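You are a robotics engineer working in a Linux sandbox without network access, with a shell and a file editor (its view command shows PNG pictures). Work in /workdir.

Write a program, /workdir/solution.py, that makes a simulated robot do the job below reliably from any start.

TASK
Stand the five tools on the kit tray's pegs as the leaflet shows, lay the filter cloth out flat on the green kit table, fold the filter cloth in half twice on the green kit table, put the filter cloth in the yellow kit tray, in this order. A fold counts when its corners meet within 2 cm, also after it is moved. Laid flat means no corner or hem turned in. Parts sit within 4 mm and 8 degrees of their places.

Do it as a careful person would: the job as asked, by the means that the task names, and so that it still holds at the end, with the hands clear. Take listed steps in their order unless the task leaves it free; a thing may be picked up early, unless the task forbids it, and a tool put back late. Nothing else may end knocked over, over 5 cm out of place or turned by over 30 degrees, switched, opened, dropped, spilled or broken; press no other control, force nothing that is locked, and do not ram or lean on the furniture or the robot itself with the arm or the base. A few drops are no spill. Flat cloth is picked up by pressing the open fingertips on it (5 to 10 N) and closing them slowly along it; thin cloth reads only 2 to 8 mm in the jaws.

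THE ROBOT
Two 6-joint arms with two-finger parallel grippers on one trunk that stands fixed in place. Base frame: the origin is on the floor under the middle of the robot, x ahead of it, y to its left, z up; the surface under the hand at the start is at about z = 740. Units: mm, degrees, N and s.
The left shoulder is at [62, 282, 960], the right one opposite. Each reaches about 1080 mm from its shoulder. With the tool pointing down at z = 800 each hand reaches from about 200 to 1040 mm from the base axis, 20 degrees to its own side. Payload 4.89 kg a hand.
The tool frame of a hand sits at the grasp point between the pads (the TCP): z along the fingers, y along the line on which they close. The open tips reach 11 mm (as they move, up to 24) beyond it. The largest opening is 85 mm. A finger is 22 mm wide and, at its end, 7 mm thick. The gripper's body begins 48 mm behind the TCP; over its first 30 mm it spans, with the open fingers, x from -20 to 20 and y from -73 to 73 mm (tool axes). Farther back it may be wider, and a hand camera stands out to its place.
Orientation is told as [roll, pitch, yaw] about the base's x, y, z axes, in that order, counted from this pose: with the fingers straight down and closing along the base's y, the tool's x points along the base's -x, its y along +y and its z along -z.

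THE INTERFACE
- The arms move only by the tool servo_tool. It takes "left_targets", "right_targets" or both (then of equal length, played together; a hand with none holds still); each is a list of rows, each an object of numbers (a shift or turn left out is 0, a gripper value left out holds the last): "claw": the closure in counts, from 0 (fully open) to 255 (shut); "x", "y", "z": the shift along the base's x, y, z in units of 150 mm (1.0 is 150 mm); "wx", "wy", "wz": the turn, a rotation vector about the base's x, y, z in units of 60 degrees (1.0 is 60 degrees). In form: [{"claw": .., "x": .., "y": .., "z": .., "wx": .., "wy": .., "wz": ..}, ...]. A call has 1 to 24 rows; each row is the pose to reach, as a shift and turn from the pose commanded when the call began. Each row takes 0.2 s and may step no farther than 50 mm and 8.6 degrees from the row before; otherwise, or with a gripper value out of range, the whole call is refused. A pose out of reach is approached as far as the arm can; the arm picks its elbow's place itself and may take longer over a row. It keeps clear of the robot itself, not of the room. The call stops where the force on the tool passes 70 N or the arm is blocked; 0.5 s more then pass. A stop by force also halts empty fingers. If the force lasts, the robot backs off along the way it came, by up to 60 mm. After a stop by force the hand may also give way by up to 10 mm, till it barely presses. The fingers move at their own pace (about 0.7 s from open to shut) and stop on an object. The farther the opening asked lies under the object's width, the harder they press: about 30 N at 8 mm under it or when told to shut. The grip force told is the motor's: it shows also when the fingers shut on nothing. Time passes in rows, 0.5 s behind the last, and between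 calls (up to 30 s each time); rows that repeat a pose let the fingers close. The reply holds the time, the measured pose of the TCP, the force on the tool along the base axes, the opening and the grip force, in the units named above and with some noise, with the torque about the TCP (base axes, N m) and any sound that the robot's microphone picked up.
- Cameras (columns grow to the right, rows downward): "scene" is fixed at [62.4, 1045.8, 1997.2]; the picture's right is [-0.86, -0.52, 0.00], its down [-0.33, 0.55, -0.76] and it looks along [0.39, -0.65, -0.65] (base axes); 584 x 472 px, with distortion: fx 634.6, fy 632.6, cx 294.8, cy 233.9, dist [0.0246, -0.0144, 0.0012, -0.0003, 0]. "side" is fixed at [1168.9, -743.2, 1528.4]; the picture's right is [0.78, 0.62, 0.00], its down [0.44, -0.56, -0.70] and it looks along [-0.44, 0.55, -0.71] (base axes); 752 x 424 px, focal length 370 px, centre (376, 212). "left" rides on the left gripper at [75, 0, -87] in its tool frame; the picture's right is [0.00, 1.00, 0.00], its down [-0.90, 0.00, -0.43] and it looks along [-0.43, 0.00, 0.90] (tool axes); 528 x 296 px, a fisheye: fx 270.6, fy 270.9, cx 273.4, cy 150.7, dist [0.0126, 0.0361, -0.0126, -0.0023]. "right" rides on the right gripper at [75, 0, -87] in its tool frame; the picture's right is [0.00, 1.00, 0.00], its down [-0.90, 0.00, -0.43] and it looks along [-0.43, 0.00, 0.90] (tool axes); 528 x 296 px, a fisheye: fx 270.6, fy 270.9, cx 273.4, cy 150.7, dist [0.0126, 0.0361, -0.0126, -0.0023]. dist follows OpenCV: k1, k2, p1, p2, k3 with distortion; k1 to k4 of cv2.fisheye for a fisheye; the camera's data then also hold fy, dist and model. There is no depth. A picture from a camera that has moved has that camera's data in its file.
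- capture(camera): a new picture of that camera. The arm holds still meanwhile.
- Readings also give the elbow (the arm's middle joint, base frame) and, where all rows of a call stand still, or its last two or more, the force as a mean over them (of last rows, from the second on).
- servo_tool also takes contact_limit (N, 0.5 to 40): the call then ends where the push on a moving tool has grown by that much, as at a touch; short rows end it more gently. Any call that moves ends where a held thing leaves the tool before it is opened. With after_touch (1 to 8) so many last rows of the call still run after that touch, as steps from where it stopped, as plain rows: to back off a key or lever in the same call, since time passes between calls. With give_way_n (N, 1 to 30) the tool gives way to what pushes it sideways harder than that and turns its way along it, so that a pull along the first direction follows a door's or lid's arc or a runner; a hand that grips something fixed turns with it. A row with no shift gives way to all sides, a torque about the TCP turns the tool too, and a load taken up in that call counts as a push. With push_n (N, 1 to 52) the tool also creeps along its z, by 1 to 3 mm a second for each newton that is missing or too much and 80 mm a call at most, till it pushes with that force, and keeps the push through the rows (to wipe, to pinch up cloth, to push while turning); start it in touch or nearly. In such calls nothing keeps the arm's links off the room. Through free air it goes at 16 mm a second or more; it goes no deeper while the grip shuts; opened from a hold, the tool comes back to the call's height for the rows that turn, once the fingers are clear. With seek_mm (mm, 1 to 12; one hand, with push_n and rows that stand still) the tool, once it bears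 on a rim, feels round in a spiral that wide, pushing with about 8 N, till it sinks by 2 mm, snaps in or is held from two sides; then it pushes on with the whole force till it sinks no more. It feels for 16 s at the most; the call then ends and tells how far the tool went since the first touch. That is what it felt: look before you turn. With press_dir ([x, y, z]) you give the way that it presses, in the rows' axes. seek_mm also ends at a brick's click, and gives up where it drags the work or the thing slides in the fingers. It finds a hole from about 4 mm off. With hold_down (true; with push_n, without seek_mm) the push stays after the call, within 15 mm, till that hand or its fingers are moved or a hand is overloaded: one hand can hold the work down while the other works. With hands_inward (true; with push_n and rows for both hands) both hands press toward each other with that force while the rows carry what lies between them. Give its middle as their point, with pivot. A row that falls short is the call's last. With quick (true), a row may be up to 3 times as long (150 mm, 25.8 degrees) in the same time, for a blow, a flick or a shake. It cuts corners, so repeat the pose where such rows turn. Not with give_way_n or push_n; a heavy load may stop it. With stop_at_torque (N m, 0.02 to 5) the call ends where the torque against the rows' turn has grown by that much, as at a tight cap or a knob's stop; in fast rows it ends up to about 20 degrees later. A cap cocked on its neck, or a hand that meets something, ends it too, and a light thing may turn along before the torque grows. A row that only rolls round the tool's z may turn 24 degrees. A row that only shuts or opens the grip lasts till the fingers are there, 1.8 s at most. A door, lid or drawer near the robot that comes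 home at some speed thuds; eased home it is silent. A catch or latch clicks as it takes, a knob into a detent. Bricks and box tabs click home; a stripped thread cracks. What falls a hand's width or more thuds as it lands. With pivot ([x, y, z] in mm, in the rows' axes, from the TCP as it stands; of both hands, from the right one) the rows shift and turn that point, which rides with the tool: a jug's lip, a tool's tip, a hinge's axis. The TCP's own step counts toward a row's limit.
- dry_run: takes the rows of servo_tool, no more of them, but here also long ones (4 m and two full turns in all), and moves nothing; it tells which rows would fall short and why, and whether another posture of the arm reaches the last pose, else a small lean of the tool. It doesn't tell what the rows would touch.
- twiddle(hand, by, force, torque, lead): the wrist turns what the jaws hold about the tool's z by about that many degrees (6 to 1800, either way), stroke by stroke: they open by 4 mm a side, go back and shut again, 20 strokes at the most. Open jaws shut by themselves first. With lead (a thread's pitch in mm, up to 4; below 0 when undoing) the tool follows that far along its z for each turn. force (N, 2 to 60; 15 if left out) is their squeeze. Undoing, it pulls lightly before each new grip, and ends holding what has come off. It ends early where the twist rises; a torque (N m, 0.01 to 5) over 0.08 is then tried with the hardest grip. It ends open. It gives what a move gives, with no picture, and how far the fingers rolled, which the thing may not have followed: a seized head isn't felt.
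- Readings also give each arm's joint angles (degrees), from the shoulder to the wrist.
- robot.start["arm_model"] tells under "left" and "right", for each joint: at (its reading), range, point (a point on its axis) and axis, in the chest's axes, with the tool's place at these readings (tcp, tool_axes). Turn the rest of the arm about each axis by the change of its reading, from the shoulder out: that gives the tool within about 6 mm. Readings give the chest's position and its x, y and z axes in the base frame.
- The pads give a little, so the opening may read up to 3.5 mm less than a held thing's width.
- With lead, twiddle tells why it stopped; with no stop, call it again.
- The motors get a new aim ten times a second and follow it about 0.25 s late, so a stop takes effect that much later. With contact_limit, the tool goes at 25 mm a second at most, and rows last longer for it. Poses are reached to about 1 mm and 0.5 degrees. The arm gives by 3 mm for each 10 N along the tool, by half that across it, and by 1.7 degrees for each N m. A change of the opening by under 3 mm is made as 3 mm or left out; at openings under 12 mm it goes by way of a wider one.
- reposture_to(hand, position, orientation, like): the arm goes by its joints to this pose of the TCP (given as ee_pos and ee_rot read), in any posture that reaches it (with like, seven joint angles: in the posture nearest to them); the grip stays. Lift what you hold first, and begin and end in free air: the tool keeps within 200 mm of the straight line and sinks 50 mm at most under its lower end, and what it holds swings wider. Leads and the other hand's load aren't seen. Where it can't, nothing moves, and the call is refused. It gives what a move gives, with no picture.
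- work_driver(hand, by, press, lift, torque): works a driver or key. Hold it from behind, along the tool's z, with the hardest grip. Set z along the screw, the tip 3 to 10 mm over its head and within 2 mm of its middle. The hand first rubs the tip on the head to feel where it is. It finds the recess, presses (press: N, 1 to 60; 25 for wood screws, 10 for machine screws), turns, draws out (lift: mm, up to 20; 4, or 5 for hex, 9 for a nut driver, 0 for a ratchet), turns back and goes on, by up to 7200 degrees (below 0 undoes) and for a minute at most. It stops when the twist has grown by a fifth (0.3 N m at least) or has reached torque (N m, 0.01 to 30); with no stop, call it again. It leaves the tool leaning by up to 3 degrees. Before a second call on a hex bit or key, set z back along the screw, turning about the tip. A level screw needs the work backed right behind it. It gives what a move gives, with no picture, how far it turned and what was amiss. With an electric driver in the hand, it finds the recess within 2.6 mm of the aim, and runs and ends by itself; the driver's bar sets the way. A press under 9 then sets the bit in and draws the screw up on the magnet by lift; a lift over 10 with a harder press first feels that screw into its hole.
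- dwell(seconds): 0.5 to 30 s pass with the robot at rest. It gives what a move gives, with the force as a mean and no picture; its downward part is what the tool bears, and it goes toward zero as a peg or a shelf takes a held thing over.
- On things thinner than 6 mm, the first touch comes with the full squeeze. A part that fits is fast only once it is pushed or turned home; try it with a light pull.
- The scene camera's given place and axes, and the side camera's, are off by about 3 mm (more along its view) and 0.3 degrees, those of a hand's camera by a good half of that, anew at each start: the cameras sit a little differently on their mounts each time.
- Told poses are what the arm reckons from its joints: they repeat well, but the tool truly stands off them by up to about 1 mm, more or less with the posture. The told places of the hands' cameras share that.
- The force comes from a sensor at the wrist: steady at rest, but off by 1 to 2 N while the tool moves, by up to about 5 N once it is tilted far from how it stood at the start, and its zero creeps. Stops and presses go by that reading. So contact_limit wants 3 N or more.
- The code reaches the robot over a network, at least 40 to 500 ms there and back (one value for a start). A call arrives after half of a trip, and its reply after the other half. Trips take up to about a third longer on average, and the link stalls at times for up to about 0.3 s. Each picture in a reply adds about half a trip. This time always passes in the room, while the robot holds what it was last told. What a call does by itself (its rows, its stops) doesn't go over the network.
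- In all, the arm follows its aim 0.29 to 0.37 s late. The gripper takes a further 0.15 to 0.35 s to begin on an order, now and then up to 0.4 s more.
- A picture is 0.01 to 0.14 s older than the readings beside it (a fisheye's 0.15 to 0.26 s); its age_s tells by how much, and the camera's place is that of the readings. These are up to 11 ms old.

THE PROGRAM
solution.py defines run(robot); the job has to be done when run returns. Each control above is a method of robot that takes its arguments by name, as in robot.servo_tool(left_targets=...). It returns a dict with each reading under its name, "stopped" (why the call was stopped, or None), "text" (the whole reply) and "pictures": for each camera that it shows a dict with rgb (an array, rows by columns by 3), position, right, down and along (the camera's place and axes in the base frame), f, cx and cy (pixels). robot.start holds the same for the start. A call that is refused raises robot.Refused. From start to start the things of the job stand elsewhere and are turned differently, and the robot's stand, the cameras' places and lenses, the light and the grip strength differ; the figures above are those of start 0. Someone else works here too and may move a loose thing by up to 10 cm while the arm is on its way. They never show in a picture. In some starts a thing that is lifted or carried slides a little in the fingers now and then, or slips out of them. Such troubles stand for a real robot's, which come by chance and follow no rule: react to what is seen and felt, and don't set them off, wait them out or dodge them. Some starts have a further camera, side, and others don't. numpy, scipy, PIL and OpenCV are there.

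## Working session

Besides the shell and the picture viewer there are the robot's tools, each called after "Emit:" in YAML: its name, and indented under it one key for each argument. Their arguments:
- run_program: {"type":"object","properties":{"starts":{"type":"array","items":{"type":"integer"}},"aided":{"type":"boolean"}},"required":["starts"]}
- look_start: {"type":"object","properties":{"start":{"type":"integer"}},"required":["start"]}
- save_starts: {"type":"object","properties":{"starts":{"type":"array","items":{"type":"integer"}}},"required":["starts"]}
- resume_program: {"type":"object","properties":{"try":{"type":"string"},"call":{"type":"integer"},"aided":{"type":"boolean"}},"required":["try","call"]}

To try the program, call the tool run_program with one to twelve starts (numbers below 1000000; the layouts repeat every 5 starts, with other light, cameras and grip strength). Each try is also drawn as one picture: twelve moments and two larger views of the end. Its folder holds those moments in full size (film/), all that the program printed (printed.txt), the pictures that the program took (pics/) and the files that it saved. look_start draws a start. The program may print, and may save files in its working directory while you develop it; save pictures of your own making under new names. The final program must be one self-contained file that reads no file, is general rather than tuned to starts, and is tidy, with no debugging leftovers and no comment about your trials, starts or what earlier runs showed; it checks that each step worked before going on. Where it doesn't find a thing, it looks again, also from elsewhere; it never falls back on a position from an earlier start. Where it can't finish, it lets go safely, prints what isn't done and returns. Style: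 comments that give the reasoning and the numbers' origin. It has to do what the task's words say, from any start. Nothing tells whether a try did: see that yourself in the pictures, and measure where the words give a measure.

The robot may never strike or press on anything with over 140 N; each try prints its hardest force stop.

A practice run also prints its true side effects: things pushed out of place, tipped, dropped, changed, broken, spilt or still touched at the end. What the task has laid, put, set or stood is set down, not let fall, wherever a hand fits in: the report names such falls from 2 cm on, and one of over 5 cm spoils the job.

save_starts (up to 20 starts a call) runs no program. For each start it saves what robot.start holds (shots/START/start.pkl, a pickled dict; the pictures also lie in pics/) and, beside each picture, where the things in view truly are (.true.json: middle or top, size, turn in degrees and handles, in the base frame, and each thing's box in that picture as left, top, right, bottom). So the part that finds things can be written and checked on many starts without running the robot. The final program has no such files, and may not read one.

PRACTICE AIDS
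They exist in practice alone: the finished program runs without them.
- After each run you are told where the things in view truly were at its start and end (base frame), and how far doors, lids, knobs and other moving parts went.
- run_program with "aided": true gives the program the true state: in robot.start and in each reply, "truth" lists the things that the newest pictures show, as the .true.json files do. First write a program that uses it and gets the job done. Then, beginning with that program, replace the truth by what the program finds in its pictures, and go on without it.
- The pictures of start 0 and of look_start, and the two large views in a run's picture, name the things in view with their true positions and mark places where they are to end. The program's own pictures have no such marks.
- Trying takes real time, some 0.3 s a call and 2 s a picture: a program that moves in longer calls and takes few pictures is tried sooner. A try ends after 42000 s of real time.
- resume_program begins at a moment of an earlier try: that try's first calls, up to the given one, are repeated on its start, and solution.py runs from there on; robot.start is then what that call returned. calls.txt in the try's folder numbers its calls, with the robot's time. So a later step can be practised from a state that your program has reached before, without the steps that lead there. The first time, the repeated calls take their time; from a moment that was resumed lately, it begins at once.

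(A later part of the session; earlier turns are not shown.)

```bash
cd /workdir; cat src/10_base.py
```

```text
import collections
import functools
import itertools

import cv2
import numpy as np
from scipy import ndimage, optimize, sparse
from scipy.sparse import csgraph
from scipy.spatial.transform import Rotation

# --------------------------------------------------------------------------
# The robot: geometry, moves and pictures.  Units: mm, degrees, N.
# --------------------------------------------------------------------------
HANDS = ("left", "right")
SIDE = {"left": 1.0, "right": -1.0}
OTHER = {"left": "right", "right": "left"}
UP = np.array([0.0, 0.0, 1.0])
TABLE_Z = 740.0
# Link lengths, as robot.start["arm_model"] gives them.
ARM_BASE = np.array([60.0, 420.0, 960.0])
UPPER_ARM, FOREARM, WRIST_SIDE, WRIST_LINK, WRIST_TO_TCP = 425.0, 392.0, 134.0, 100.0, 242.0
# The tool's axes at orientation [0, 0, 0], and the hand camera in the tool's frame.
TOOL_AXES = np.diag([-1.0, 1.0, -1.0])
CAMERA_IN_TOOL = np.array([75.0, 0.0, -87.0])
CAMERA_AXES = np.array([[0.0, 1.0, 0.0], [-0.903, 0.0, -0.43], [-0.43, 0.0, 0.903]])
MAX_GAP = 85.2
# Above the 1 to 2 N by which the force reading is off in motion.
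TOUCH = 5.0


class Trouble(Exception):
    """A step did not work out; the caller looks again and retries."""


class Beyond(Trouble):
    """A thing is out of sight or of reach, which trying again will hardly mend."""


def unit(v):
    v = np.asarray(v, float)
    return v / max(np.linalg.norm(v), 1e-9)


def dist(a, b):
    return float(np.linalg.norm(np.subtract(a, b)))


def heading(angle):
    return np.array([np.cos(np.radians(angle)), np.sin(np.radians(angle))])


def bearing(v):
    return float(np.degrees(np.arctan2(v[1], v[0])))


def left_of(v):
    return np.array([-v[1], v[0]])


def wrap(angle, period=360.0):
    return (angle + period / 2) % period - period / 2


def above(xy, height):
    """The point that lies so high over the table."""
    return np.array([xy[0], xy[1], TABLE_Z + height])


def facing(yaw, lean=0.0, toward=None):
    """Fingers down and yawed, then swung by `lean` to point toward a bearing."""
    axis = -left_of(heading(yaw if toward is None else toward))
    return (Rotation.from_rotvec(np.r_[axis, 0.0] * lean, degrees=True)
            * Rotation.from_euler("z", yaw, degrees=True))


def yawed(angle):
    return Rotation.from_euler("z", angle, degrees=True)


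def yaw_of(rot):
    """A hand's yaw, read off the line on which its fingers close."""
    return wrap(bearing(rot.apply([0.0, 1.0, 0.0])) - 90)


def between(first, second, share):
    """The pose (position, rotation) part of the way from one pose to another."""
    turn = (second[1] * first[1].inv()).as_rotvec()
    return first[0] + (second[0] - first[0]) * share, Rotation.from_rotvec(turn * share) * first[1]


def poses_along(way):
    """The poses through some waypoints, at most 25 mm and 12 degrees apart."""
    for first, second in zip(way, way[1:]):
        steps = max(dist(first[0], second[0]) / 25, np.degrees((second[1] * first[1].inv()).magnitude()) / 12)
        for share in np.linspace(0, 1, 2 + int(steps)):
            yield between(first, second, share)


def tool_axes(rot):
    return rot.as_matrix() @ TOOL_AXES


def tip_reach(gap):
    """How far the tips stand beyond the TCP: they swing on 57 mm links, 11 mm open to 24 shut."""
    return 24.0 - 57.0 + np.sqrt(57.0 ** 2 - (gap / 2 - 6.3) ** 2)


def tips_at(point, rot, gap=0.0):
    """The pose with the fingertips to both sides of a point and their lowest edge at its height."""
    axes = tool_axes(rot)
    return point + (11 * abs(axes[2, 0]) + (gap / 2 + 7) * abs(axes[2, 1])) * UP - tip_reach(gap) * axes[:, 2], rot


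def arm_base(hand):
    return ARM_BASE * [1.0, SIDE[hand], 1.0]


def outward(hand, point):
    """The bearing of a point from the arm's own base."""
    return bearing(np.asarray(point)[:2] - arm_base(hand)[:2])


def posture(hand, pos, rot):
    """The wrist's middle, the way in which the link behind it points, and the bearing of the arm's plane."""
    along = tool_axes(rot)[:, 2]
    wrist = pos - WRIST_TO_TCP * along
    aside = np.degrees(np.arcsin(min(WRIST_SIDE / dist(wrist[:2], arm_base(hand)[:2]), 1.0)))
    plane = outward(hand, wrist) + SIDE[hand] * aside
    return wrist, np.cross(along, np.r_[heading(plane + 90), 0.0]), plane


def reach_margin(hand, pos, rot):
    """By how many mm the arm, elbow up, is short of being stretched; below 0 if it can't get there."""
    axes, base = tool_axes(rot), arm_base(hand)
    wrist, link, plane = posture(hand, pos, rot)
    roll = np.degrees(np.arctan2(link @ axes[:, 1], -link @ axes[:, 0]))
    # Stay 20 degrees off the wrist's singularity and inside the last joint's 175 degrees.
    if dist(wrist[:2], base[:2]) < 2 * WRIST_SIDE or np.linalg.norm(link) < 0.34 or abs(roll) > 168:
        return -1000.0
    joint = wrist - WRIST_LINK * unit(link) - base
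    return UPPER_ARM + FOREARM - float(np.hypot(joint[:2] @ heading(plane), joint[2]))


def within_reach(hand, pos, rot, margin=6.0):
    """The rotation, leaned away from the arm's base by as little as it takes to reach pos."""
    axis = np.r_[-left_of(heading(outward(hand, pos))), 0.0]
    leaning = (Rotation.from_rotvec(axis * lean, degrees=True) * rot for lean in range(0, 70, 2))
    return next((r for r in leaning if reach_margin(hand, pos, r) > margin), rot)


def reaching(hand, point, rot, gap=0.0):
    """As tips_at, with the hand leaned outward by as much as the reach asks."""
    axis = np.r_[-left_of(heading(outward(hand, point))), 0.0]
    for lean in range(0, 70, 2):
        pose = tips_at(point, Rotation.from_rotvec(axis * lean, degrees=True) * rot, gap)
        if reach_margin(hand, *pose) > 8:
            return pose
    raise Beyond(f"the {hand} hand does not reach that far")


def hand_spheres(pos, rot, gap):
    """Centres and radii of spheres that stand for fingers, links, body, camera and wrist."""
    tip, half = tip_reach(gap), gap / 2
    finger = [(6, half + 3.5, tip - 4, 5), (6, half + 6, tip - 22, 8), (4, half + 12, tip - 42, 14),
              (0, half / 2 + 36, -48, 18), (0, 42, -72, 22)]
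    parts = np.array([(sx * x, sy * y, z, r) for x, y, z, r in finger for sx in (1, -1) for sy in (1, -1)]
                     + [(0, 0, -70, 22), (0, 0, -115, 40), (82, 0, -101, 26)] + [(0, 0, z, 44) for z in (-165, -220, -270)])
    return pos + parts[:, :3] @ tool_axes(rot).T, parts[:, 3]


def arms_apart(left, right, gap=MAX_GAP):
    """The least distance between the arms at two poses; the wrist's housings are 80 mm thick."""
    spheres = []
    for hand, (pos, rot) in zip(HANDS, (left, right)):
        centres, radii = hand_spheres(pos, rot, gap)
        wrist, link, plane = posture(hand, pos, rot)
        housings = wrist + np.array([(50, 0), (100, 0), (130, 0), (100, 67), (100, 134)]) @ [
            -unit(link), np.r_[SIDE[hand] * heading(plane + 90), 0.0]]
        spheres.append((np.vstack([centres, housings]), np.r_[radii, [42.0] * len(housings)]))
    (first, first_radii), (second, second_radii) = spheres
    return float((np.linalg.norm(first[:, None] - second, axis=-1) - first_radii[:, None] - second_radii).min())


class Rig:
    """The two arms, commanded in absolute poses."""

    def __init__(self, robot):
        self.robot = robot
        self.state = robot.start
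        # Rows count from the pose last commanded, so that is kept here.
        self.aim = {hand: (self.pos(hand), self.rot(hand)) for hand in HANDS}
        self.mount_error = {hand: np.zeros(6) for hand in HANDS}

    def pos(self, hand):
        return np.array(self.state[hand + "_ee_pos"], float)

    def rot(self, hand):
        return Rotation.from_euler("xyz", self.state[hand + "_ee_rot"], degrees=True)

    def gap(self, hand):
        return float(self.state[hand + "_finger_gap"])

    def squeeze(self, hand):
        return float(self.state[hand + "_grasp_force"])

    def force(self, hand):
        return np.array(self.state[hand + "_contact_force"], float)

    def steady_force(self, hand):
        self.state = self.robot.dwell(seconds=1.0)
        return self.force(hand)

    def tips(self, hand):
        return self.pos(hand) + tip_reach(self.gap(hand)) * tool_axes(self.rot(hand))[:, 2]

    def picture(self, hand):
        return Picture(self.robot.capture(camera=hand)["pictures"][hand], self.gap(hand), self.mount_error[hand])

    def play(self, rows, **options):
        """Run rows of (position, rotation, opening or None) per hand; gives why they stopped, or None."""
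        for first in range(0, len(next(iter(rows.values()))), 24):
            targets = {}
            for hand, poses in rows.items():
                origin, turned = self.aim[hand]
                targets[hand + "_targets"] = part = []
                for pos, rot, gap in poses[first:first + 24]:
                    step = np.r_[(pos - origin) / 150.0, (rot * turned.inv()).as_rotvec(degrees=True) / 60.0]
                    part.append(dict(zip(("x", "y", "z", "wx", "wy", "wz"), map(float, step))))
                    if gap is not None:
                        part[-1]["claw"] = float(np.clip(255.0 * (1.0 - gap / MAX_GAP), 0.0, 255.0))
            try:
                self.state = self.robot.servo_tool(**targets, **options)
            except self.robot.Refused as refusal:
                raise Trouble(f"a move was refused: {refusal}") from refusal
            stopped = self.state["stopped"]
            for hand, poses in rows.items():
                pos, rot, _ = poses[first:first + 24][-1]
                # After a stop, a press or a row that fell short, the robot aims at where it stands.
                miss = dist(pos, self.pos(hand)) + 60 * (rot * self.rot(hand).inv()).magnitude()
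                give = 1.5 + 0.6 * np.linalg.norm(self.force(hand))
                lost = self.state["stopped"] or miss > give or "push_n" in options
                self.aim[hand] = (self.pos(hand), self.rot(hand)) if lost else (pos, rot)
                if miss > 15 and "push_n" not in options:
                    stopped = stopped or f"the {hand} hand fell short"
            if stopped:
                return stopped
        return None

    def closest(self, paths):
        """How near the arms come to each other on their way, as far as that is under 100 mm."""
        count = max(map(len, paths.values()))
        stages = list(zip(*([self.aim[hand], *paths.get(hand, [self.aim[hand]] * count)] for hand in HANDS)))
        least = 100.0
        for first, second in zip(stages, stages[1:]):
            for share in np.linspace(1, 0, 1 + int(max(dist(a[0], b[0]) for a, b in zip(first, second)) / 35), endpoint=False):
                left, right = (between(a, b, share) for a, b in zip(first, second))
                if dist(left[0][:2], right[0][:2]) < 400:
                    least = min(least, arms_apart(left, right))
        return least

    def follow(self, paths, speed=240.0, gap=None, **options):
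        """Take each hand through its (position, rotation) waypoints, the hands in step."""
        if self.closest(paths) < min(arms_apart(*map(self.aim.get, HANDS)) - 2, 0.0):
            raise Trouble("the arms would touch each other")
        rows = {hand: [] for hand in paths}
        last = {hand: self.aim[hand] for hand in paths}
        most_turn = 24.0 if options.get("quick") else 8.2
        for stage in zip(*paths.values()):
            goals = {hand: (np.asarray(pos, float), rot) for hand, (pos, rot) in zip(paths, stage)}
            count = int(np.ceil(max(max(dist(pos, last[hand][0]) / (0.2 * speed),
                                        np.degrees((rot * last[hand][1].inv()).magnitude()) / most_turn)
                                    for hand, (pos, rot) in goals.items()) - 1e-6))
            for hand, goal in goals.items():
                rows[hand] += [(*between(last[hand], goal, i / count), gap) for i in range(1, count + 1)]
            last = goals
        rows = {hand: poses or [(*last[hand], gap)] for hand, poses in rows.items()}
        return self.play(rows, **options)

    def move(self, hand, pos, rot=None, **options):
        return self.follow({hand: [(pos, self.aim[hand][1] if rot is None else rot)]}, **options)

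    def shift(self, hand, by, **options):
        return self.move(hand, self.aim[hand][0] + by, **options)

    def jaws(self, gaps):
        """Open or shut fingers; such a row lasts until they are there."""
        self.play({hand: [(*self.aim[hand], gap)] for hand, gap in gaps.items()})
```

```bash
cd /workdir; cat src/30_world.py
```

```text
# --------------------------------------------------------------------------
# The bench: what stands where, and how the hands get about without touching it.
# --------------------------------------------------------------------------
# The tray's own x points from the cloth's compartment to the pegs; measured from close pictures.
PEGS = np.array([(113.0, y) for y in (100.0, 55.7, 2.0, -51.4, -97.3)])
PEG_TOP, TRAY_FLOOR, TRAY_WALL = 25.5, 4.0, 30.0
COMPARTMENT = np.array([-43.0, 0.0])
BIN_RIM = 16.0
# The green mat ends this far short of the table's edge.
RIM = 4.0
# Places from which the hands look over the table (TCP x, y, height), nearest first.
LOOKOUTS = [{"left": (730, 200, 290), "right": (730, -420, 290)},
            {"left": (770, 380, 270), "right": (700, -90, 270)},
            {"left": (690, 40, 250), "right": (770, -560, 270)}]
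PARKED = {"left": (above((580, 460), 250), facing(0)), "right": (above((600, -520), 250), facing(0))}
# All of the table top that the arms can reach, as a grid.
GRID_STEP = 6.0
GRID = np.stack(np.meshgrid(np.arange(480, 1200, GRID_STEP), np.arange(-860, 660, GRID_STEP), indexing="ij"), -1)


def level(points, height):
    """Points of the table top, raised to a height."""
    points = np.asarray(points, float)
    return np.concatenate([points, np.full(points.shape[:-1] + (1,), TABLE_Z + height)], -1)


def from_frame(place, points):
    ahead = heading(place[2])
    return np.asarray(place[:2]) + np.asarray(points) @ np.array([ahead, left_of(ahead)])


def box_distance(place, half, points):
    """Distance of points from a rectangle on the table, or a disc if `half` is one number; negative inside."""
    if np.ndim(half) == 0:
        return np.linalg.norm(points - np.asarray(place[:2]), axis=-1) - half
    ahead = heading(place[2])
    beyond = np.abs((points - np.asarray(place[:2])) @ np.array([ahead, left_of(ahead)]).T) - half
    return np.linalg.norm(np.maximum(beyond, 0.0), axis=-1) + np.minimum(beyond.max(axis=-1), 0.0)


def clearance(obstacles, centres, radii):
    """The least distance between spheres and upright boxes (place, half size, height)."""
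    least = 1000.0
    for place, half, height in obstacles:
        aside = box_distance(place, half, centres[:, :2])
        over = centres[:, 2] - TABLE_Z - height
        apart = np.hypot(np.maximum(aside, 0), np.maximum(over, 0)) + np.minimum(np.maximum(aside, over), 0)
        least = min(least, float((apart - radii).min()))
    return least


def find_peg(picture, guess, reach=9.0):
    """The middle of the peg top near a guess, or None.  The top is a bright disc, 27 mm wide."""
    span = np.arange(-reach - 20, reach + 20.1, 0.5)
    patch = np.asarray(guess) + np.stack(np.meshgrid(span, span, indexing="ij"), -1)
    light = picture.sample(np.ascontiguousarray(picture.tint[..., 1]), level(patch, PEG_TOP), smooth=True)
    yellow = picture.sample(picture.classes, level(patch, PEG_TOP)) == YELLOW
    radius = np.hypot(*np.meshgrid(*[np.arange(-18, 18.1, 0.5)] * 2))
    disc, ring = radius < 13, (radius > 15) & (radius < 18)
    contrast = cv2.filter2D(np.log(light + 20), -1, disc / disc.sum() - ring / ring.sum())
    contrast[cv2.filter2D(yellow.astype(np.float32), -1, (radius < 15) / (radius < 15).sum()) < 0.97] = 0
    contrast[np.linalg.norm(patch - guess, axis=-1) > reach] = 0
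    peak = np.unravel_index(contrast.argmax(), contrast.shape)
    if contrast[peak] < 0.1:
        return None
    # Along each ray the top ends where it first gets a tenth darker; a circle is fitted to these ends.
    ways = np.array([heading(a) for a in range(0, 360, 6)])
    radii = np.arange(8, 19, 0.2)
    rays = ndimage.map_coordinates(light, np.moveaxis(peak + 2 * ways[:, None] * radii[:, None], -1, 0), order=1)
    darker = rays < 0.9 * np.median(rays[:, :8])
    ends = (ways * radii[darker.argmax(axis=1)][:, None])[darker.any(axis=1)]
    if len(ends) < 30:
        return None
    circle = optimize.least_squares(lambda c: np.linalg.norm(ends - c[:2], axis=1) - c[2], [0, 0, 13.5],
                                    loss="soft_l1", f_scale=0.5)
    good = 11.5 < circle.x[2] < 16 and np.median(np.abs(circle.fun)) < 0.8
    return patch[peak] + circle.x[:2] if good else None


class Bench:
    """What is known of the table and the things on it."""

    def __init__(self, rig):
        self.rig = rig
        self.tools = make_tools()
        self.tray = Thing("kit tray", loft((0, 157, 127, 2), (TRAY_WALL, 157, 127, 2)), [YELLOW], [([YELLOW], 0.3)])
        self.bin = Thing("cloth bin", loft((0, 110, 135, 2), (45, 110, 135, 2)), [BLUE], [([BLUE], 0.2)])
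        self.front = None
        self.top = None
        self.green = np.zeros(GRID.shape[:2], bool)
        self.heap = None
        self.gauged = False

    # ---- getting about ----

    def obstacles(self, but=None):
        boxes = [] if self.heap is None else [self.heap]
        for thing in [self.tray, self.bin, *self.tools]:
            if thing is but or thing.place is None:
                continue
            if thing not in self.tools:
                for side in np.array([(1, 0), (-1, 0), (0, 1), (0, -1)]):
                    wall = np.r_[from_frame(thing.place, side * (thing.half - 3)), thing.place[2]]
                    boxes.append((wall, np.where(side, 3.0, thing.half), thing.height))
                if thing is self.tray:
                    row = np.r_[from_frame(thing.place, (PEGS[0, 0], 0)), thing.place[2]]
                    boxes.append((row, thing.half - (PEGS[0, 0], 0), PEG_TOP))
            elif len(thing.place) == 3:
                boxes.append((thing.place, thing.half[0] if thing.round else thing.half, thing.height + TRAY_FLOOR))
            else:
                middle = from_frame(thing.place, [thing.height / 2, 0])
                boxes.append((np.r_[middle, thing.place[2]], np.array([thing.height / 2, thing.half[0]]), 56.0))
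        return boxes

    def room(self, points, but=None):
        """How far points of the table top are from the nearest thing."""
        boxes = [(box.place, box.half, 0) for box in (self.tray, self.bin) if box.place is not None]
        return np.min([box_distance(place, half, np.asarray(points)) for place, half, _ in boxes + self.obstacles(but)], axis=0)

    def route(self, hand, pos, rot, lowest=0.0):
        """Waypoints to a pose: up, across at the lowest height that clears everything, and down."""
        start, turned = self.rig.aim[hand]
        pos = np.asarray(pos, float)
        middle = (start + pos) / 2
        # The wrist must not roll through its end stop, which lies opposite the arm's own bearing.
        rolls = [wrap(bearing(tool_axes(r)[:, 1]) - 90 - outward(hand, p) - 10 * SIDE[hand])
                 for p, r in ((start, turned), (pos, rot))]
        if abs(rolls[0] - rolls[1]) > 150:
            halfway = facing(outward(hand, middle) + 10 * SIDE[hand] + np.mean(rolls))
        else:
            halfway = between((start, turned), (pos, rot), 0.5)[1]
        obstacles, gap = self.obstacles(), self.rig.gap(hand)
        for height in np.arange(max(lowest, 70.0), max(lowest, 190.0) + 1, 20.0):
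            way = [(above(p, max(p[2] - TABLE_Z, height)), r) for p, r in ((start, turned), (middle, halfway), (pos, rot))]
            if all(clearance(obstacles, *hand_spheres(p, r, gap)) > 14 for p, r in poses_along(way)):
                break
        return [(p, within_reach(hand, p, r, 3.0)) for p, r in way] + [(pos, rot)]

    def low_way(self, start, goal, tool):
        """Spots, 24 mm apart, that lead a tool round the other things and keep it off the table's edge."""
        radius = min(tool.half.max(), 28.0)
        inland = ndimage.distance_transform_edt(self.top) * GRID_STEP
        toll = 1 + np.clip(130 - inland, 0, None) ** 2 / 500 + 500.0 * (GRID[..., 0] > max(start[0], goal[0]) + 60)
        for place, half, height in self.obstacles(but=tool):
            apart = box_distance(place, half, GRID) - radius
            toll += (height / 45) ** 2 * (np.clip(40 - apart, 0, 35) ** 2 / 700 + 8.0 * (apart < 6))
        index = np.arange(toll.size).reshape(toll.shape)
        pairs = [(index[:-1], index[1:]), (index[:, :-1], index[:, 1:]),
                 (index[:-1, :-1], index[1:, 1:]), (index[:-1, 1:], index[1:, :-1])]
        first, second = (np.concatenate([pair[i].ravel() for pair in pairs]) for i in (0, 1))
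        cells, toll = GRID.reshape(-1, 2), toll.ravel()
        cost = np.linalg.norm(cells[first] - cells[second], axis=1) * (toll[first] + toll[second])
        here, there = (np.linalg.norm(cells - p[:2], axis=1).argmin() for p in (start, goal))
        graph = sparse.coo_matrix((cost, (first, second)), shape=(len(cells), len(cells)))
        _, onward = csgraph.dijkstra(graph, directed=False, indices=there, return_predecessors=True)
        way = [here]
        while way[-1] != there:
            way.append(onward[way[-1]])
        line = ndimage.uniform_filter1d(np.vstack([start[:2], start[:2], cells[way[1:-1]], goal, goal]), 3, axis=0)
        run = np.r_[0.0, np.linalg.norm(np.diff(line, axis=0), axis=1).cumsum()]
        marks = np.linspace(0.0, run[-1], 2 + int(run[-1] / 24))
        return np.stack([np.interp(marks, run, column) for column in line.T], -1)

    def travel(self, goals, gap=None, lowest=0.0):
        """Take empty hands to poses."""
        goals = {hand: goal for hand, goal in goals.items()
                 if dist(goal[0], self.rig.aim[hand][0]) > 0.3 or (goal[1] * self.rig.aim[hand][1].inv()).magnitude() > 0.01}
        routes = {hand: self.route(hand, *goal, lowest) for hand, goal in goals.items()}
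        if len(routes) == 2 and self.rig.closest(routes) < 20:
            in_turn = [{hand: way + way[-1:] * len(way) if hand == first else [self.rig.aim[hand]] * len(way) + way
                        for hand, way in routes.items()} for first in HANDS]
            routes = max(routes, *in_turn, key=lambda paths: round(self.rig.closest(paths)))
        stopped = routes and self.rig.follow(routes, gap=gap)
        if stopped:
            raise Trouble(stopped)

    def park(self, hand):
        self.travel({hand: PARKED[hand]})

    def travel_alone(self, hand, pos, rot, gap=MAX_GAP, lowest=0.0):
        """Take one hand to a pose and the other out of its way."""
        other = OTHER[hand]
        if dist(self.rig.aim[other][0][:2], pos[:2]) < 300 and dist(self.rig.aim[hand][0][:2], pos[:2]) < 250:
            self.park(other)
        self.travel({hand: (pos, rot), other: PARKED[other]}, gap, lowest)

    # ---- finding things ----

    def look_over(self, count):
        """Pictures of the table from so many lookouts per hand."""
        pictures = []
        for spots in LOOKOUTS[:count]:
            self.travel({hand: (above(spot, spot[2]), facing(0, -10)) for hand, spot in spots.items()}, MAX_GAP, 190)
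            pictures += [self.rig.picture(hand) for hand in HANDS]
        return pictures

    def survey(self, count=2):
        """Find the table's outline, the tray, the bin and the tools afresh."""
        pictures = self.look_over(count)
        seen = np.array([picture.sample(picture.classes, level(GRID, 0)) for picture in pictures])
        self.green |= ndimage.binary_opening((seen == GREEN).any(axis=0), iterations=2)
        labels, _ = ndimage.label(self.green)
        cells = np.argwhere(labels == 1 + np.bincount(labels.ravel(), minlength=2)[1:].argmax())
        if len(cells) < 2000:
            raise Trouble("the green table is not in sight")
        hull = cv2.convexHull(cells[:, ::-1].astype(np.int32))
        self.top = cv2.fillConvexPoly(np.zeros(labels.shape, np.uint8), hull, 1) > 0
        # The mat begins, on average, half a cell before its first cell.
        middle = np.abs(GRID[0, :, 1] + 100) < 300
        self.front = float(np.mean(GRID[self.top.argmax(axis=0)[middle], 0, 0])) - RIM - GRID_STEP / 2
        self.bin.place = self.find_box(self.bin, pictures)
        tray = self.find_box(self.tray, pictures)
        if tray is None:
            raise Trouble("the kit tray is not in sight")
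        if tray is not self.tray.place:
            self.tray.place, self.gauged = tray, False
        for tool in self.tools:
            tool.place = self.find_tool(tool, pictures)
        self.heap = self.find_heap(pictures)
        return pictures

    def find_heap(self, pictures):
        """A box round the heaped cloth: beige that hides the table, nearer to the bin than the leaflet is."""
        seen = np.array([picture.sample(picture.classes, level(GRID, 30.0)) for picture in pictures])
        covered = (seen == BEIGE).any(axis=0) & ~np.isin(seen, [GREEN, BLUE]).any(axis=0) & self.top
        labels, count = ndimage.label(ndimage.binary_opening(covered, iterations=2))
        patches = [cells for cells in (GRID[labels == i + 1] for i in range(count)) if len(cells) > 120]
        if not patches or self.bin.place is None:
            return None
        cells = min(patches, key=lambda cells: dist(cells.mean(axis=0), self.bin.place[:2]))
        middle, size, yaw = cv2.minAreaRect(cells.astype(np.float32))
        return np.r_[middle, yaw], np.array(size) / 2, 90.0

    def find_box(self, box, pictures, keep=0.93):
        """A box covers the cells at which no picture shows the table, neither at its foot nor at its rim."""
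        seen = np.array([p.sample(p.classes, level(GRID, h)) for p in pictures for h in (0.0, box.height)])
        table = (seen == GREEN).any(axis=0)
        coloured = np.isin(seen, box.colours).any(axis=0) & ~table & self.top
        labels, _ = ndimage.label(ndimage.binary_closing(coloured, iterations=2))
        cells = GRID[labels == 1 + np.bincount(labels.ravel(), minlength=2)[1:].argmax()]
        if len(cells) < 300:
            return None
        middle, _, yaw = cv2.minAreaRect(cells.astype(np.float32))
        near = np.linalg.norm(GRID - middle, axis=-1) < 300
        points, votes = GRID[near], (1.0 * coloured - table)[near]

        def score(place):
            return np.clip(0.5 - box_distance(place, box.half, points) / GRID_STEP, 0, 1) @ votes
        place = max((climb(score, [*middle, yaw + turn], [16, 16, 8], 6) for turn in (0, 90)), key=score)
        # A box that is seen only in part fits in more ways than one: it stays where it was if that fits as well.
        if box.place is not None and score(box.place) > keep * score(place):
            return box.place
        return np.r_[place[:2], wrap(place[2], 180)]

    def candidates(self, tool, pictures, heights):
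        """Patches of the table over which, at these heights, the pictures show only the tool's colours."""
        seen = np.array([picture.sample(picture.classes, level(GRID, h)) for picture in pictures for h in heights])
        # One cell's leeway, as the cameras are off by a few mm and the crevice tool is thin.
        fitting = ndimage.binary_dilation(np.isin(seen, tool.colours), np.ones((1, 3, 3))).sum(axis=0)
        likely = (fitting >= 0.8 * (seen != HIDDEN).sum(axis=0)) & np.isin(seen, tool.marks[0][0]).any(axis=0)
        likely &= self.top & (np.linalg.norm(np.abs(GRID) - ARM_BASE[:2], axis=-1) < 1150)
        if BLUE in tool.colours and self.bin.place is not None:
            likely &= box_distance(self.bin.place, self.bin.half, GRID) > 12
        labels, count = ndimage.label(likely)
        patches = [GRID[labels == i + 1] for i in range(count)]
        return sorted((cells for cells in patches if 3 <= len(cells) <= 500), key=len, reverse=True)[:6]

    def floor(self, xy):
        """The height of what a thing stands on there."""
        for box, height in ((self.tray, TRAY_FLOOR), (self.bin, 8.0)):
            if box.place is not None and box_distance(box.place, box.half, np.asarray(xy[:2])) < 0:
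                return height
        return 0.0

    def over_bin(self, points):
        return self.bin.place is not None and box_distance(self.bin.place, self.bin.half, points).min() < -8

    def find_tool(self, tool, pictures):
        """The place, standing or fallen, that explains the pictures best; None if none does."""
        def tried(guess, rounds):
            floor = self.floor(guess)
            views = sorted((p for p in pictures if p.sample(p.classes, level([[guess[:2]]], 20))[0, 0] != HIDDEN),
                           key=lambda p: dist(p.origin, above(guess, 0)))[:2]
            place = tool.fit(views, guess, rounds=rounds, floor=floor)
            solid = tool.solid(place, floor)
            # A sliver that peeps out from behind a finger proves nothing.
            shown = max((np.mean(p.sample(p.classes, solid) != HIDDEN) for p in views), default=0.0)
            return tool.match(views, solid, tool.marks) * min(shown / 0.7, 1.0), place

        if tool.place is not None:
            quality, place = tried(tool.place, 5)
            if quality > 0.8:
                return place
        found = [] if tool.place is None else [(quality, place)]
        found += [tried([*cells.mean(axis=0), yaw], 3)
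                  for cells in self.candidates(tool, pictures, tool.height * np.array([0.15, 0.45, 0.75]))
                  for yaw in ((0,) if tool.round else (0, 90))]
        quality, place = max(found, key=lambda item: item[0], default=(0.0, None))
        if quality < 0.8:
            for cells in self.candidates(tool, pictures, [18.0]):
                middle = cells.mean(axis=0)
                lengthwise = bearing(np.linalg.svd(cells - middle, full_matrices=False)[2][0])
                for turn in (0, 90, 180, 270) if len(cells) > 25 else ():
                    foot = middle - 0.45 * tool.height * heading(lengthwise + turn)
                    worth, fallen = tried([*foot, lengthwise + turn, 90, 90, 0], 3)
                    found.append((worth - 0.05, fallen))
            quality, place = max(found, key=lambda item: item[0], default=(0.0, None))
        return tried(place, 6)[1] if quality > 0.6 else None

    def gauge_tray(self):
        """Place the tray by its pegs, seen with the wrist at three rolls.

        The camera's mounting error turns with the wrist and the pegs don't, so both come out.
        """
        in_tray = sum(tool.place is not None and self.floor(tool.place) == TRAY_FLOOR for tool in self.tools)
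        height = 190 if in_tray else 120
        for flip in (0, 180):
            place = self.tray.place + [0, 0, flip]
            sights = []
            for roll in (-80, 0, 90):
                pos = above(from_frame(place, PEGS[2]) + 25 * heading(self.tray.place[2] + roll), height)
                self.travel_alone("right", pos, within_reach("right", pos, facing(self.tray.place[2] + roll)))
                picture = self.rig.picture("right")
                for peg in PEGS:
                    found = find_peg(picture, from_frame(place, peg), 14.0)
                    if found is not None:
                        sights.append((picture, picture.project(above(found, PEG_TOP)), peg))
            if len(sights) >= max(len(PEGS) - in_tray, 1):
                break
        else:
            raise Trouble("the pegs are not in sight")
        # How far the tray's yaw and the mounting error may be off; the latter, once found, stays as it is.
        known = self.rig.mount_error["right"]
        spread = np.r_[2.0, np.repeat([2.0, 0.2], 3) * (0.1 if known.any() else 1.0)]

        def misfit(unknown):
            errors = [(unknown[2:] - np.r_[place[2], known]) / spread]
            for picture, pixel, peg in sights:
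                picture.remount(unknown[3:])
                errors.append((picture.on_level(pixel, PEG_TOP) - from_frame(unknown[:3], peg)) / 0.4)
            return np.concatenate(errors)
        solved = optimize.least_squares(misfit, np.r_[place, np.zeros(6)], loss="soft_l1").x
        self.tray.place, self.rig.mount_error["right"] = solved[:3], solved[3:]
        self.gauged = True

    def gauge_box(self, box):
        """Place the tray or the bin anew, by two views from above it."""
        if box.place is None:
            return
        hand, pictures = "left" if box.place[1] > 0 else "right", []
        for aside in (70, -70):
            pos = above((min(box.place[0], 800.0), box.place[1] + aside), 260)
            self.travel_alone(hand, pos, within_reach(hand, pos, facing(0)), gap=0.0)
            pictures.append(self.rig.picture(hand))
        found = self.find_box(box, pictures, keep=0.985)
        box.place = box.place if found is None else found

    def follow_boxes(self, pictures):
        """Find the tray or the bin again if the table shows where it stood."""
        for box in (self.tray, self.bin):
            if box.place is not None:
                cells = level(GRID[box_distance(box.place, box.half, GRID) < -8][None], 0)
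                if np.any([picture.sample(picture.classes, cells) == GREEN for picture in pictures], axis=0).sum() > 25:
                    self.gauge_box(box)

    def gauge_front(self, picture):
        """Place the table's front edge more finely, by a picture from above it."""
        xs, ys = self.front + np.arange(-15, 25, 0.5), picture.origin[1] + np.arange(-200, 201, 5.0)
        seen = picture.sample(picture.classes, level(np.stack(np.meshgrid(xs, ys, indexing="ij"), -1), 0))
        plain = (seen[0] != HIDDEN) & (seen[0] != GREEN) & (seen[-10:] == GREEN).all(axis=0)
        if plain.sum() > 10:
            self.front = float(np.median(xs[(seen[:, plain] == GREEN).argmax(axis=0)])) - RIM

    def slide_bin(self, goal):
        """Slide the empty bin to a place, by the rim that faces the robot; gives whether it is seen there."""
        rig, box = self.rig, self.bin

        def pose(place, height):
            depth, yaw = box.half[int(abs(wrap(box.place[2], 180)) > 45)], wrap(box.place[2], 90) + place[2] - box.place[2]
            return reaching("left", above(place[:2] - (depth - BIN_RIM / 2) * heading(yaw), box.height + height), facing(yaw - 90))
        for tries_left in (2, 1, 0):
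            self.gauge_box(box)
            off = np.r_[goal[:2] - box.place[:2], wrap(goal[2] - box.place[2], 90)]
            print("bin", box.place, off)  # DBG
            there = np.hypot(*off[:2]) < 20 and abs(off[2]) < 10
            if there or not tries_left:
                return there
            self.travel_alone("left", *pose(box.place, 12), gap=BIN_RIM + 40)
            if not rig.move("left", *pose(box.place, -18), contact_limit=TOUCH):
                rig.jaws({"left": BIN_RIM - 8})
                rig.follow({"left": [pose(box.place + share * off, -18) for share in np.linspace(0.2, 1, 5)]}, speed=120)
                rig.jaws({"left": BIN_RIM + 30})
                box.place = box.place + off
            rig.shift("left", 40 * UP)

    def peg(self, tool):
        return from_frame(self.tray.place, PEGS[self.tools.index(tool)])

    def on_peg(self, tool):
        return tool.place is not None and len(tool.place) == 3 and dist(tool.place[:2], self.peg(tool)) < 12
```

```bash
cd /workdir; cat dev/ed.py; cat dev/m5.py | head -70; cat runs/058*/log.txt | cut -c1-200 | head -70; nproc
```

```text
def edit(p,*pairs):
    p='/workdir/src/'+p.replace('src/',''); s=open(p).read()
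    for a,b in pairs:
        if isinstance(a,tuple): i=s.index(a[0]); j=s.index(a[1],i) if a[1] else len(s); s=s[:i]+b+s[j:]
        else:
            assert s.count(a)==1,(a,s.count(a)); s=s.replace(a,b)
    open(p,'w').write(s)
from mock import *
bin=(960,380,0)
for name,poly,folds,after,op in (('over long',rect(829,-3,293,352,-8),0,(293,352),'turn_over'),('over short',rect(800,-30,352,293,5),0,(352,293),'turn_over'),
   ('fold y',rect(790,-20,293,352,-8),0,(293,352),'fold'),('fold x',rect(800,-20,352,293,-8),0,(352,293),'fold'),('fold 45',rect(840,-20,352,293,40),0,(352,293),'fold'),
   ('fold2',rect(838,-6,176,293,2),1,(293,176),'fold'),('fold2b',rect(793,23,146,352,-2),1,(352,146),'fold'),('stow',rect(793,-65,146,176,-2),2,(146,176),'stow'),('stowb',rect(837,-80,176,146,-2),2,(176,146),'stow')):
    r,c=world(poly,bin); c.folds=folds; c.cramped=False; print('==',name)
    def f(*a,rise=c.hands.rise): r.poly=rect(599-26+after[0]/2,-153+after[1]/2,*after); rise(*a)
    c.hands.rise=f
    try: getattr(c,op)(c.overview())
    except Trouble as e: print('TROUBLE',e)
    print('t',int(r.t))
1 t697/2 overview<look L [580.5,460.3,249.5] [0,0,0] F[0,0,0] g0.0/26 R [743.3,-95.2,280.6] [0,14,-30] F[-1,0,2] g0.0/26
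2 PIC 0 right overview<look [[712,198,1],[960,130,9],[947,-199,1],[666,-152,8]] 0.96 12.0
3 t701/5 overview<look R [744.2,90.0,279.5] [2,0,30] F[0,0,0] g0.0/27
4 PIC 1 right overview<look [[712,198,1],[960,130,9],[947,-199,1],[666,-152,8]] 0.96 12.0
# folds 0 excess [ 1.9 -0.8] fill 0.994 flaws [79, 88, 129, 1752] [828.   -2.3  81.7]
5 t707/13 slide<take_side L [746.1,170.7,28.9] [0,-8,-98] F[0,0,0] g0.0/26 R [700.8,-137.8,29.7] [0,-8,82] F[0,-1,1] g0.0/27
6 t711/26 press<slide L [617.1,183.8,26.3] [0,-8,-90] F[1,0,5] g0.0/26 R [615.9,-127.6,26.7] [0,-8,90] F[1,-1,6] g0.0/27
7 t712/28 rise<slide L [615.9,183.7,78.4] [0,-8,-90] F[0,0,-1] g0.0/26 R [615.0,-128.2,79.2] [0,-8,90] F[0,0,0] g0.0/27
8 t716/31 park<overview L [579.4,460.2,250.4] [0,0,0] F[0,0,-1] g0.0/26
9 t720/34 overview<take_side R [745.6,-69.3,280.4] [0,14,-30] F[-1,0,2] g0.0/27
10 PIC 2 right overview<take_side [[581,203,-8],[840,172,9],[872,-153,1],[583,-145,5]] 0.97 12.0
11 t722/36 overview<take_side R [746.0,120.5,279.8] [2,-2,30] F[0,-1,1] g0.0/27
12 PIC 3 right overview<take_side [[581,203,-8],[840,172,9],[872,-153,1],[583,-145,5]] 0.97 12.0
# slid [ 5.3 -1.   0. ] 264.0 354.0
13 t726/41 slide<take_side L [620.7,183.1,29.4] [0,-8,-90] F[0,0,-1] g0.0/26 R [620.6,-129.0,29.5] [0,-8,90] F[0,-1,1] g0.0/27
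14 t728/46 press<slide L [616.7,183.9,26.5] [0,-8,-90] F[1,0,3] g0.0/26 R [616.1,-128.1,26.7] [0,-8,90] F[1,-1,4] g0.0/26
15 t730/48 rise<slide L [615.5,183.9,79.1] [0,-8,-90] F[0,0,-1] g0.0/26 R [615.2,-128.2,78.6] [0,-8,90] F[0,0,1] g0.0/27
16 t733/50 park<overview L [579.7,460.7,250.2] [0,0,0] F[0,0,0] g0.0/26
17 t737/53 overview<take_side R [746.9,-70.4,280.4] [0,14,-30] F[-2,0,2] g0.0/27
18 PIC 4 right overview<take_side [[579,204,-13],[836,173,9],[869,-152,1],[580,-144,0]] 0.96 12.0
19 t739/55 overview<take_side R [746.8,120.2,280.9] [2,-4,30] F[0,0,1] g0.0/27
20 PIC 5 right overview<take_side [[579,204,-13],[836,173,9],[869,-152,1],[580,-144,0]] 0.96 12.0
# slid [1.3 1.  0. ] 260.0 354.0
21 t743/59 take_edge<take_side L [521.6,188.2,129.6] [0,-8,-90] F[0,1,0] g66.3/0 R [521.5,-129.7,130.7] [0,-8,90] F[0,0,1] g66.0/0
22 t746/60 take_edge<take_side L [547.6,190.4,11.8] [60,-4,-97] F[-1,-3,1] g66.3/0 R [547.9,-132.9,12.0] [-60,-4,97] F[1,-4,-8] g66.0/0
23 t747/61 take_edge<take_side L [598.3,191.0,11.0] [60,-4,-97] F[0,-2,0] g66.3/0 R [598.7,-132.3,12.2] [-60,-4,97] F[1,-4,-8] g66.0/0
24 t752/73 take_edge<take_side L [571.7,191.4,14.0] [60,-4,-97] F[-1,-2,0] g2.0/37 R [572.2,-133.7,15.9] [-60,-4,97] F[1,-4,-6] g2.0/8
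25 t758/95 lead<turn_over L [820.6,188.4,61.6] [0,-8,-90] F[-1,0,-1] g1.7/37 R [821.3,-136.3,62.1] [0,-8,90] F[0,0,2] g2.0/7
26 t759/100 lead<turn_over L [897.7,188.7,36.5] [0,-8,-90] F[0,0,-1] g1.7/37 R [897.6,-136.1,36.9] [0,-8,90] F[0,0,1] g2.0/8
27 t761/103 jaws<sweep_off L [897.6,188.8,36.5] [0,-8,-90] F[-1,0,-1] g21.4/0 R [897.5,-136.2,36.8] [0,-8,90] F[0,-1,1] g22.1/0
28 t762/106 sweep_off<turn_over L [939.2,188.7,84.5] [0,-8,-90] F[0,0,-1] g21.4/0 R [938.4,-136.1,85.6] [-2,-9,91] F[0,-1,0] g22.1/0
29 t766/108 overview<look L [579.4,460.8,249.1] [0,0,0] F[1,0,-1] g0.0/30 R [747.4,-69.1,280.0] [0,14,-30] F[0,0,2] g0.0/29
30 PIC 6 right overview<look [[925,202,1],[663,172,4],[631,-153,1],[921,-149,1]] 0.98 15.0
31 t769/111 overview<look R [747.0,121.3,279.8] [2,-4,31] F[1,-1,0] g0.0/29
32 PIC 7 right overview<look [[925,202,1],[663,172,4],[631,-153,1],[921,-149,1]] 0.98 15.0
# folds 0 excess [2. 5.] fill 0.992 flaws [2510, 70, 93, 110] [772.  24.  90.]
# wipe [623. 201.] 144 35 5.608494586973544
33 t774/116 wipe<smooth L [706.8,141.3,28.6] [-4,0,-126] F[0,1,-1] g11.9/0 R [600.3,-520.1,250.0] [0,0,0] F[1,0,0] g11.9/0
34 t780/129 press<wipe L [677.7,162.1,14.1] [0,0,-126] F[0,0,6] g80.5/2
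35 t781/132 rise<wipe L [677.5,162.2,67.1] [1,0,-126] F[0,0,-1] g79.5/0
36 PIC 8 scene cloth<rep [[924,204,1],[653,180,20],[630,-153,1],[920,-149,1]] 0.99 22.0
37 t783/135 xwipe L [677.4,158.6,28.8] [-5,0,-132] F[0,0,-1] g12.5/0
38 t787/146 press<xwipe L [658.3,175.7,20.1] [1,0,-132] F[0,0,4] g58.7/0
39 PIC 9 scene cloth<rep [[915,214,2],[628,204,13],[620,-141,1],[911,-142,1]] 0.98 13.0
40 t793/158 xwipe L [658.8,175.5,20.0] [1,0,-132] F[0,0,5] g58.4/0
41 PIC 10 scene cloth<rep [[915,214,2],[629,203,13],[620,-141,1],[911,-142,1]] 0.98 13.0
42 t799/170 xwipe L [659.1,175.6,20.0] [1,0,-132] F[-1,0,5] g58.4/0
43 PIC 11 scene cloth<rep [[915,214,2],[629,203,13],[620,-141,1],[911,-142,1]] 0.98 13.0
44 t800/173 rise<xwipe L [659.4,175.5,73.2] [1,0,-132] F[0,0,-1] g58.1/0
45 PIC 12 scene cloth<rep [[911,218,1],[638,196,20],[616,-136,1],[905,-137,1]] 0.98 20.0
46 PIC 13 scene cloth<rep [[911,218,1],[639,195,20],[616,-136,1],[905,-137,1]] 0.98 20.0
47 PIC 14 left xwipe [[911,218,1],[639,195,20],[616,-136,1],[905,-137,1]] 0.98 20.0
48 t806/180 xwipe L [675.4,159.6,26.2] [2,0,-132] F[0,0,0] g11.6/0
49 t811/191 press<xwipe L [659.7,174.7,20.0] [1,0,-132] F[-1,0,8] g58.7/3
50 PIC 15 scene cloth<rep [[884,241,2],[609,221,20],[592,-111,0],[883,-106,1]] 0.98 22.0
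51 t812/194 rise<xwipe L [659.2,174.9,71.3] [1,0,-132] F[0,0,-1] g57.8/0
52 PIC 16 scene cloth<rep [[884,241,2],[608,222,20],[592,-111,0],[882,-106,1]] 0.98 20.0
53 PIC 17 scene cloth<rep [[884,241,2],[608,222,20],[592,-111,0],[882,-106,1]] 0.98 20.0
54 PIC 18 left xwipe [[884,241,2],[608,222,20],[592,-111,0],[882,-106,1]] 0.98 20.0
55 t818/200 xwipe L [677.5,158.1,29.1] [-5,0,-132] F[0,1,0] g11.9/0
56 t823/208 press<xwipe L [665.2,169.8,23.5] [1,0,-132] F[-1,0,4] g41.9/1
57 PIC 19 scene cloth<rep [[884,241,2],[610,222,20],[592,-111,0],[882,-106,1]] 0.98 20.0
58 t828/220 xwipe L [665.3,169.8,23.4] [1,0,-132] F[0,-1,6] g41.9/1
59 PIC 20 scene cloth<rep [[884,241,2],[610,222,20],[592,-111,0],[882,-106,1]] 0.98 20.0
60 t830/222 rise<xwipe L [663.9,169.9,76.1] [1,0,-132] F[0,0,0] g41.6/0
61 PIC 21 scene cloth<rep [[884,241,2],[610,222,20],[592,-111,0],[882,-106,1]] 0.98 20.0
62 PIC 22 scene cloth<rep [[884,241,2],[610,222,20],[592,-111,0],[882,-106,1]] 0.98 20.0
63 PIC 23 left xwipe [[884,241,2],[610,222,20],[592,-111,0],[882,-106,1]] 0.98 20.0
64 t838/229 overview<look L [580.7,460.0,249.6] [0,0,0] F[0,0,0] g0.0/29 R [745.2,-71.7,280.6] [0,14,-30] F[-1,1,2] g0.0/30
65 PIC 24 right overview<look [[884,241,2],[610,222,20],[592,-111,0],[882,-106,1]] 0.98 20.0
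2
```

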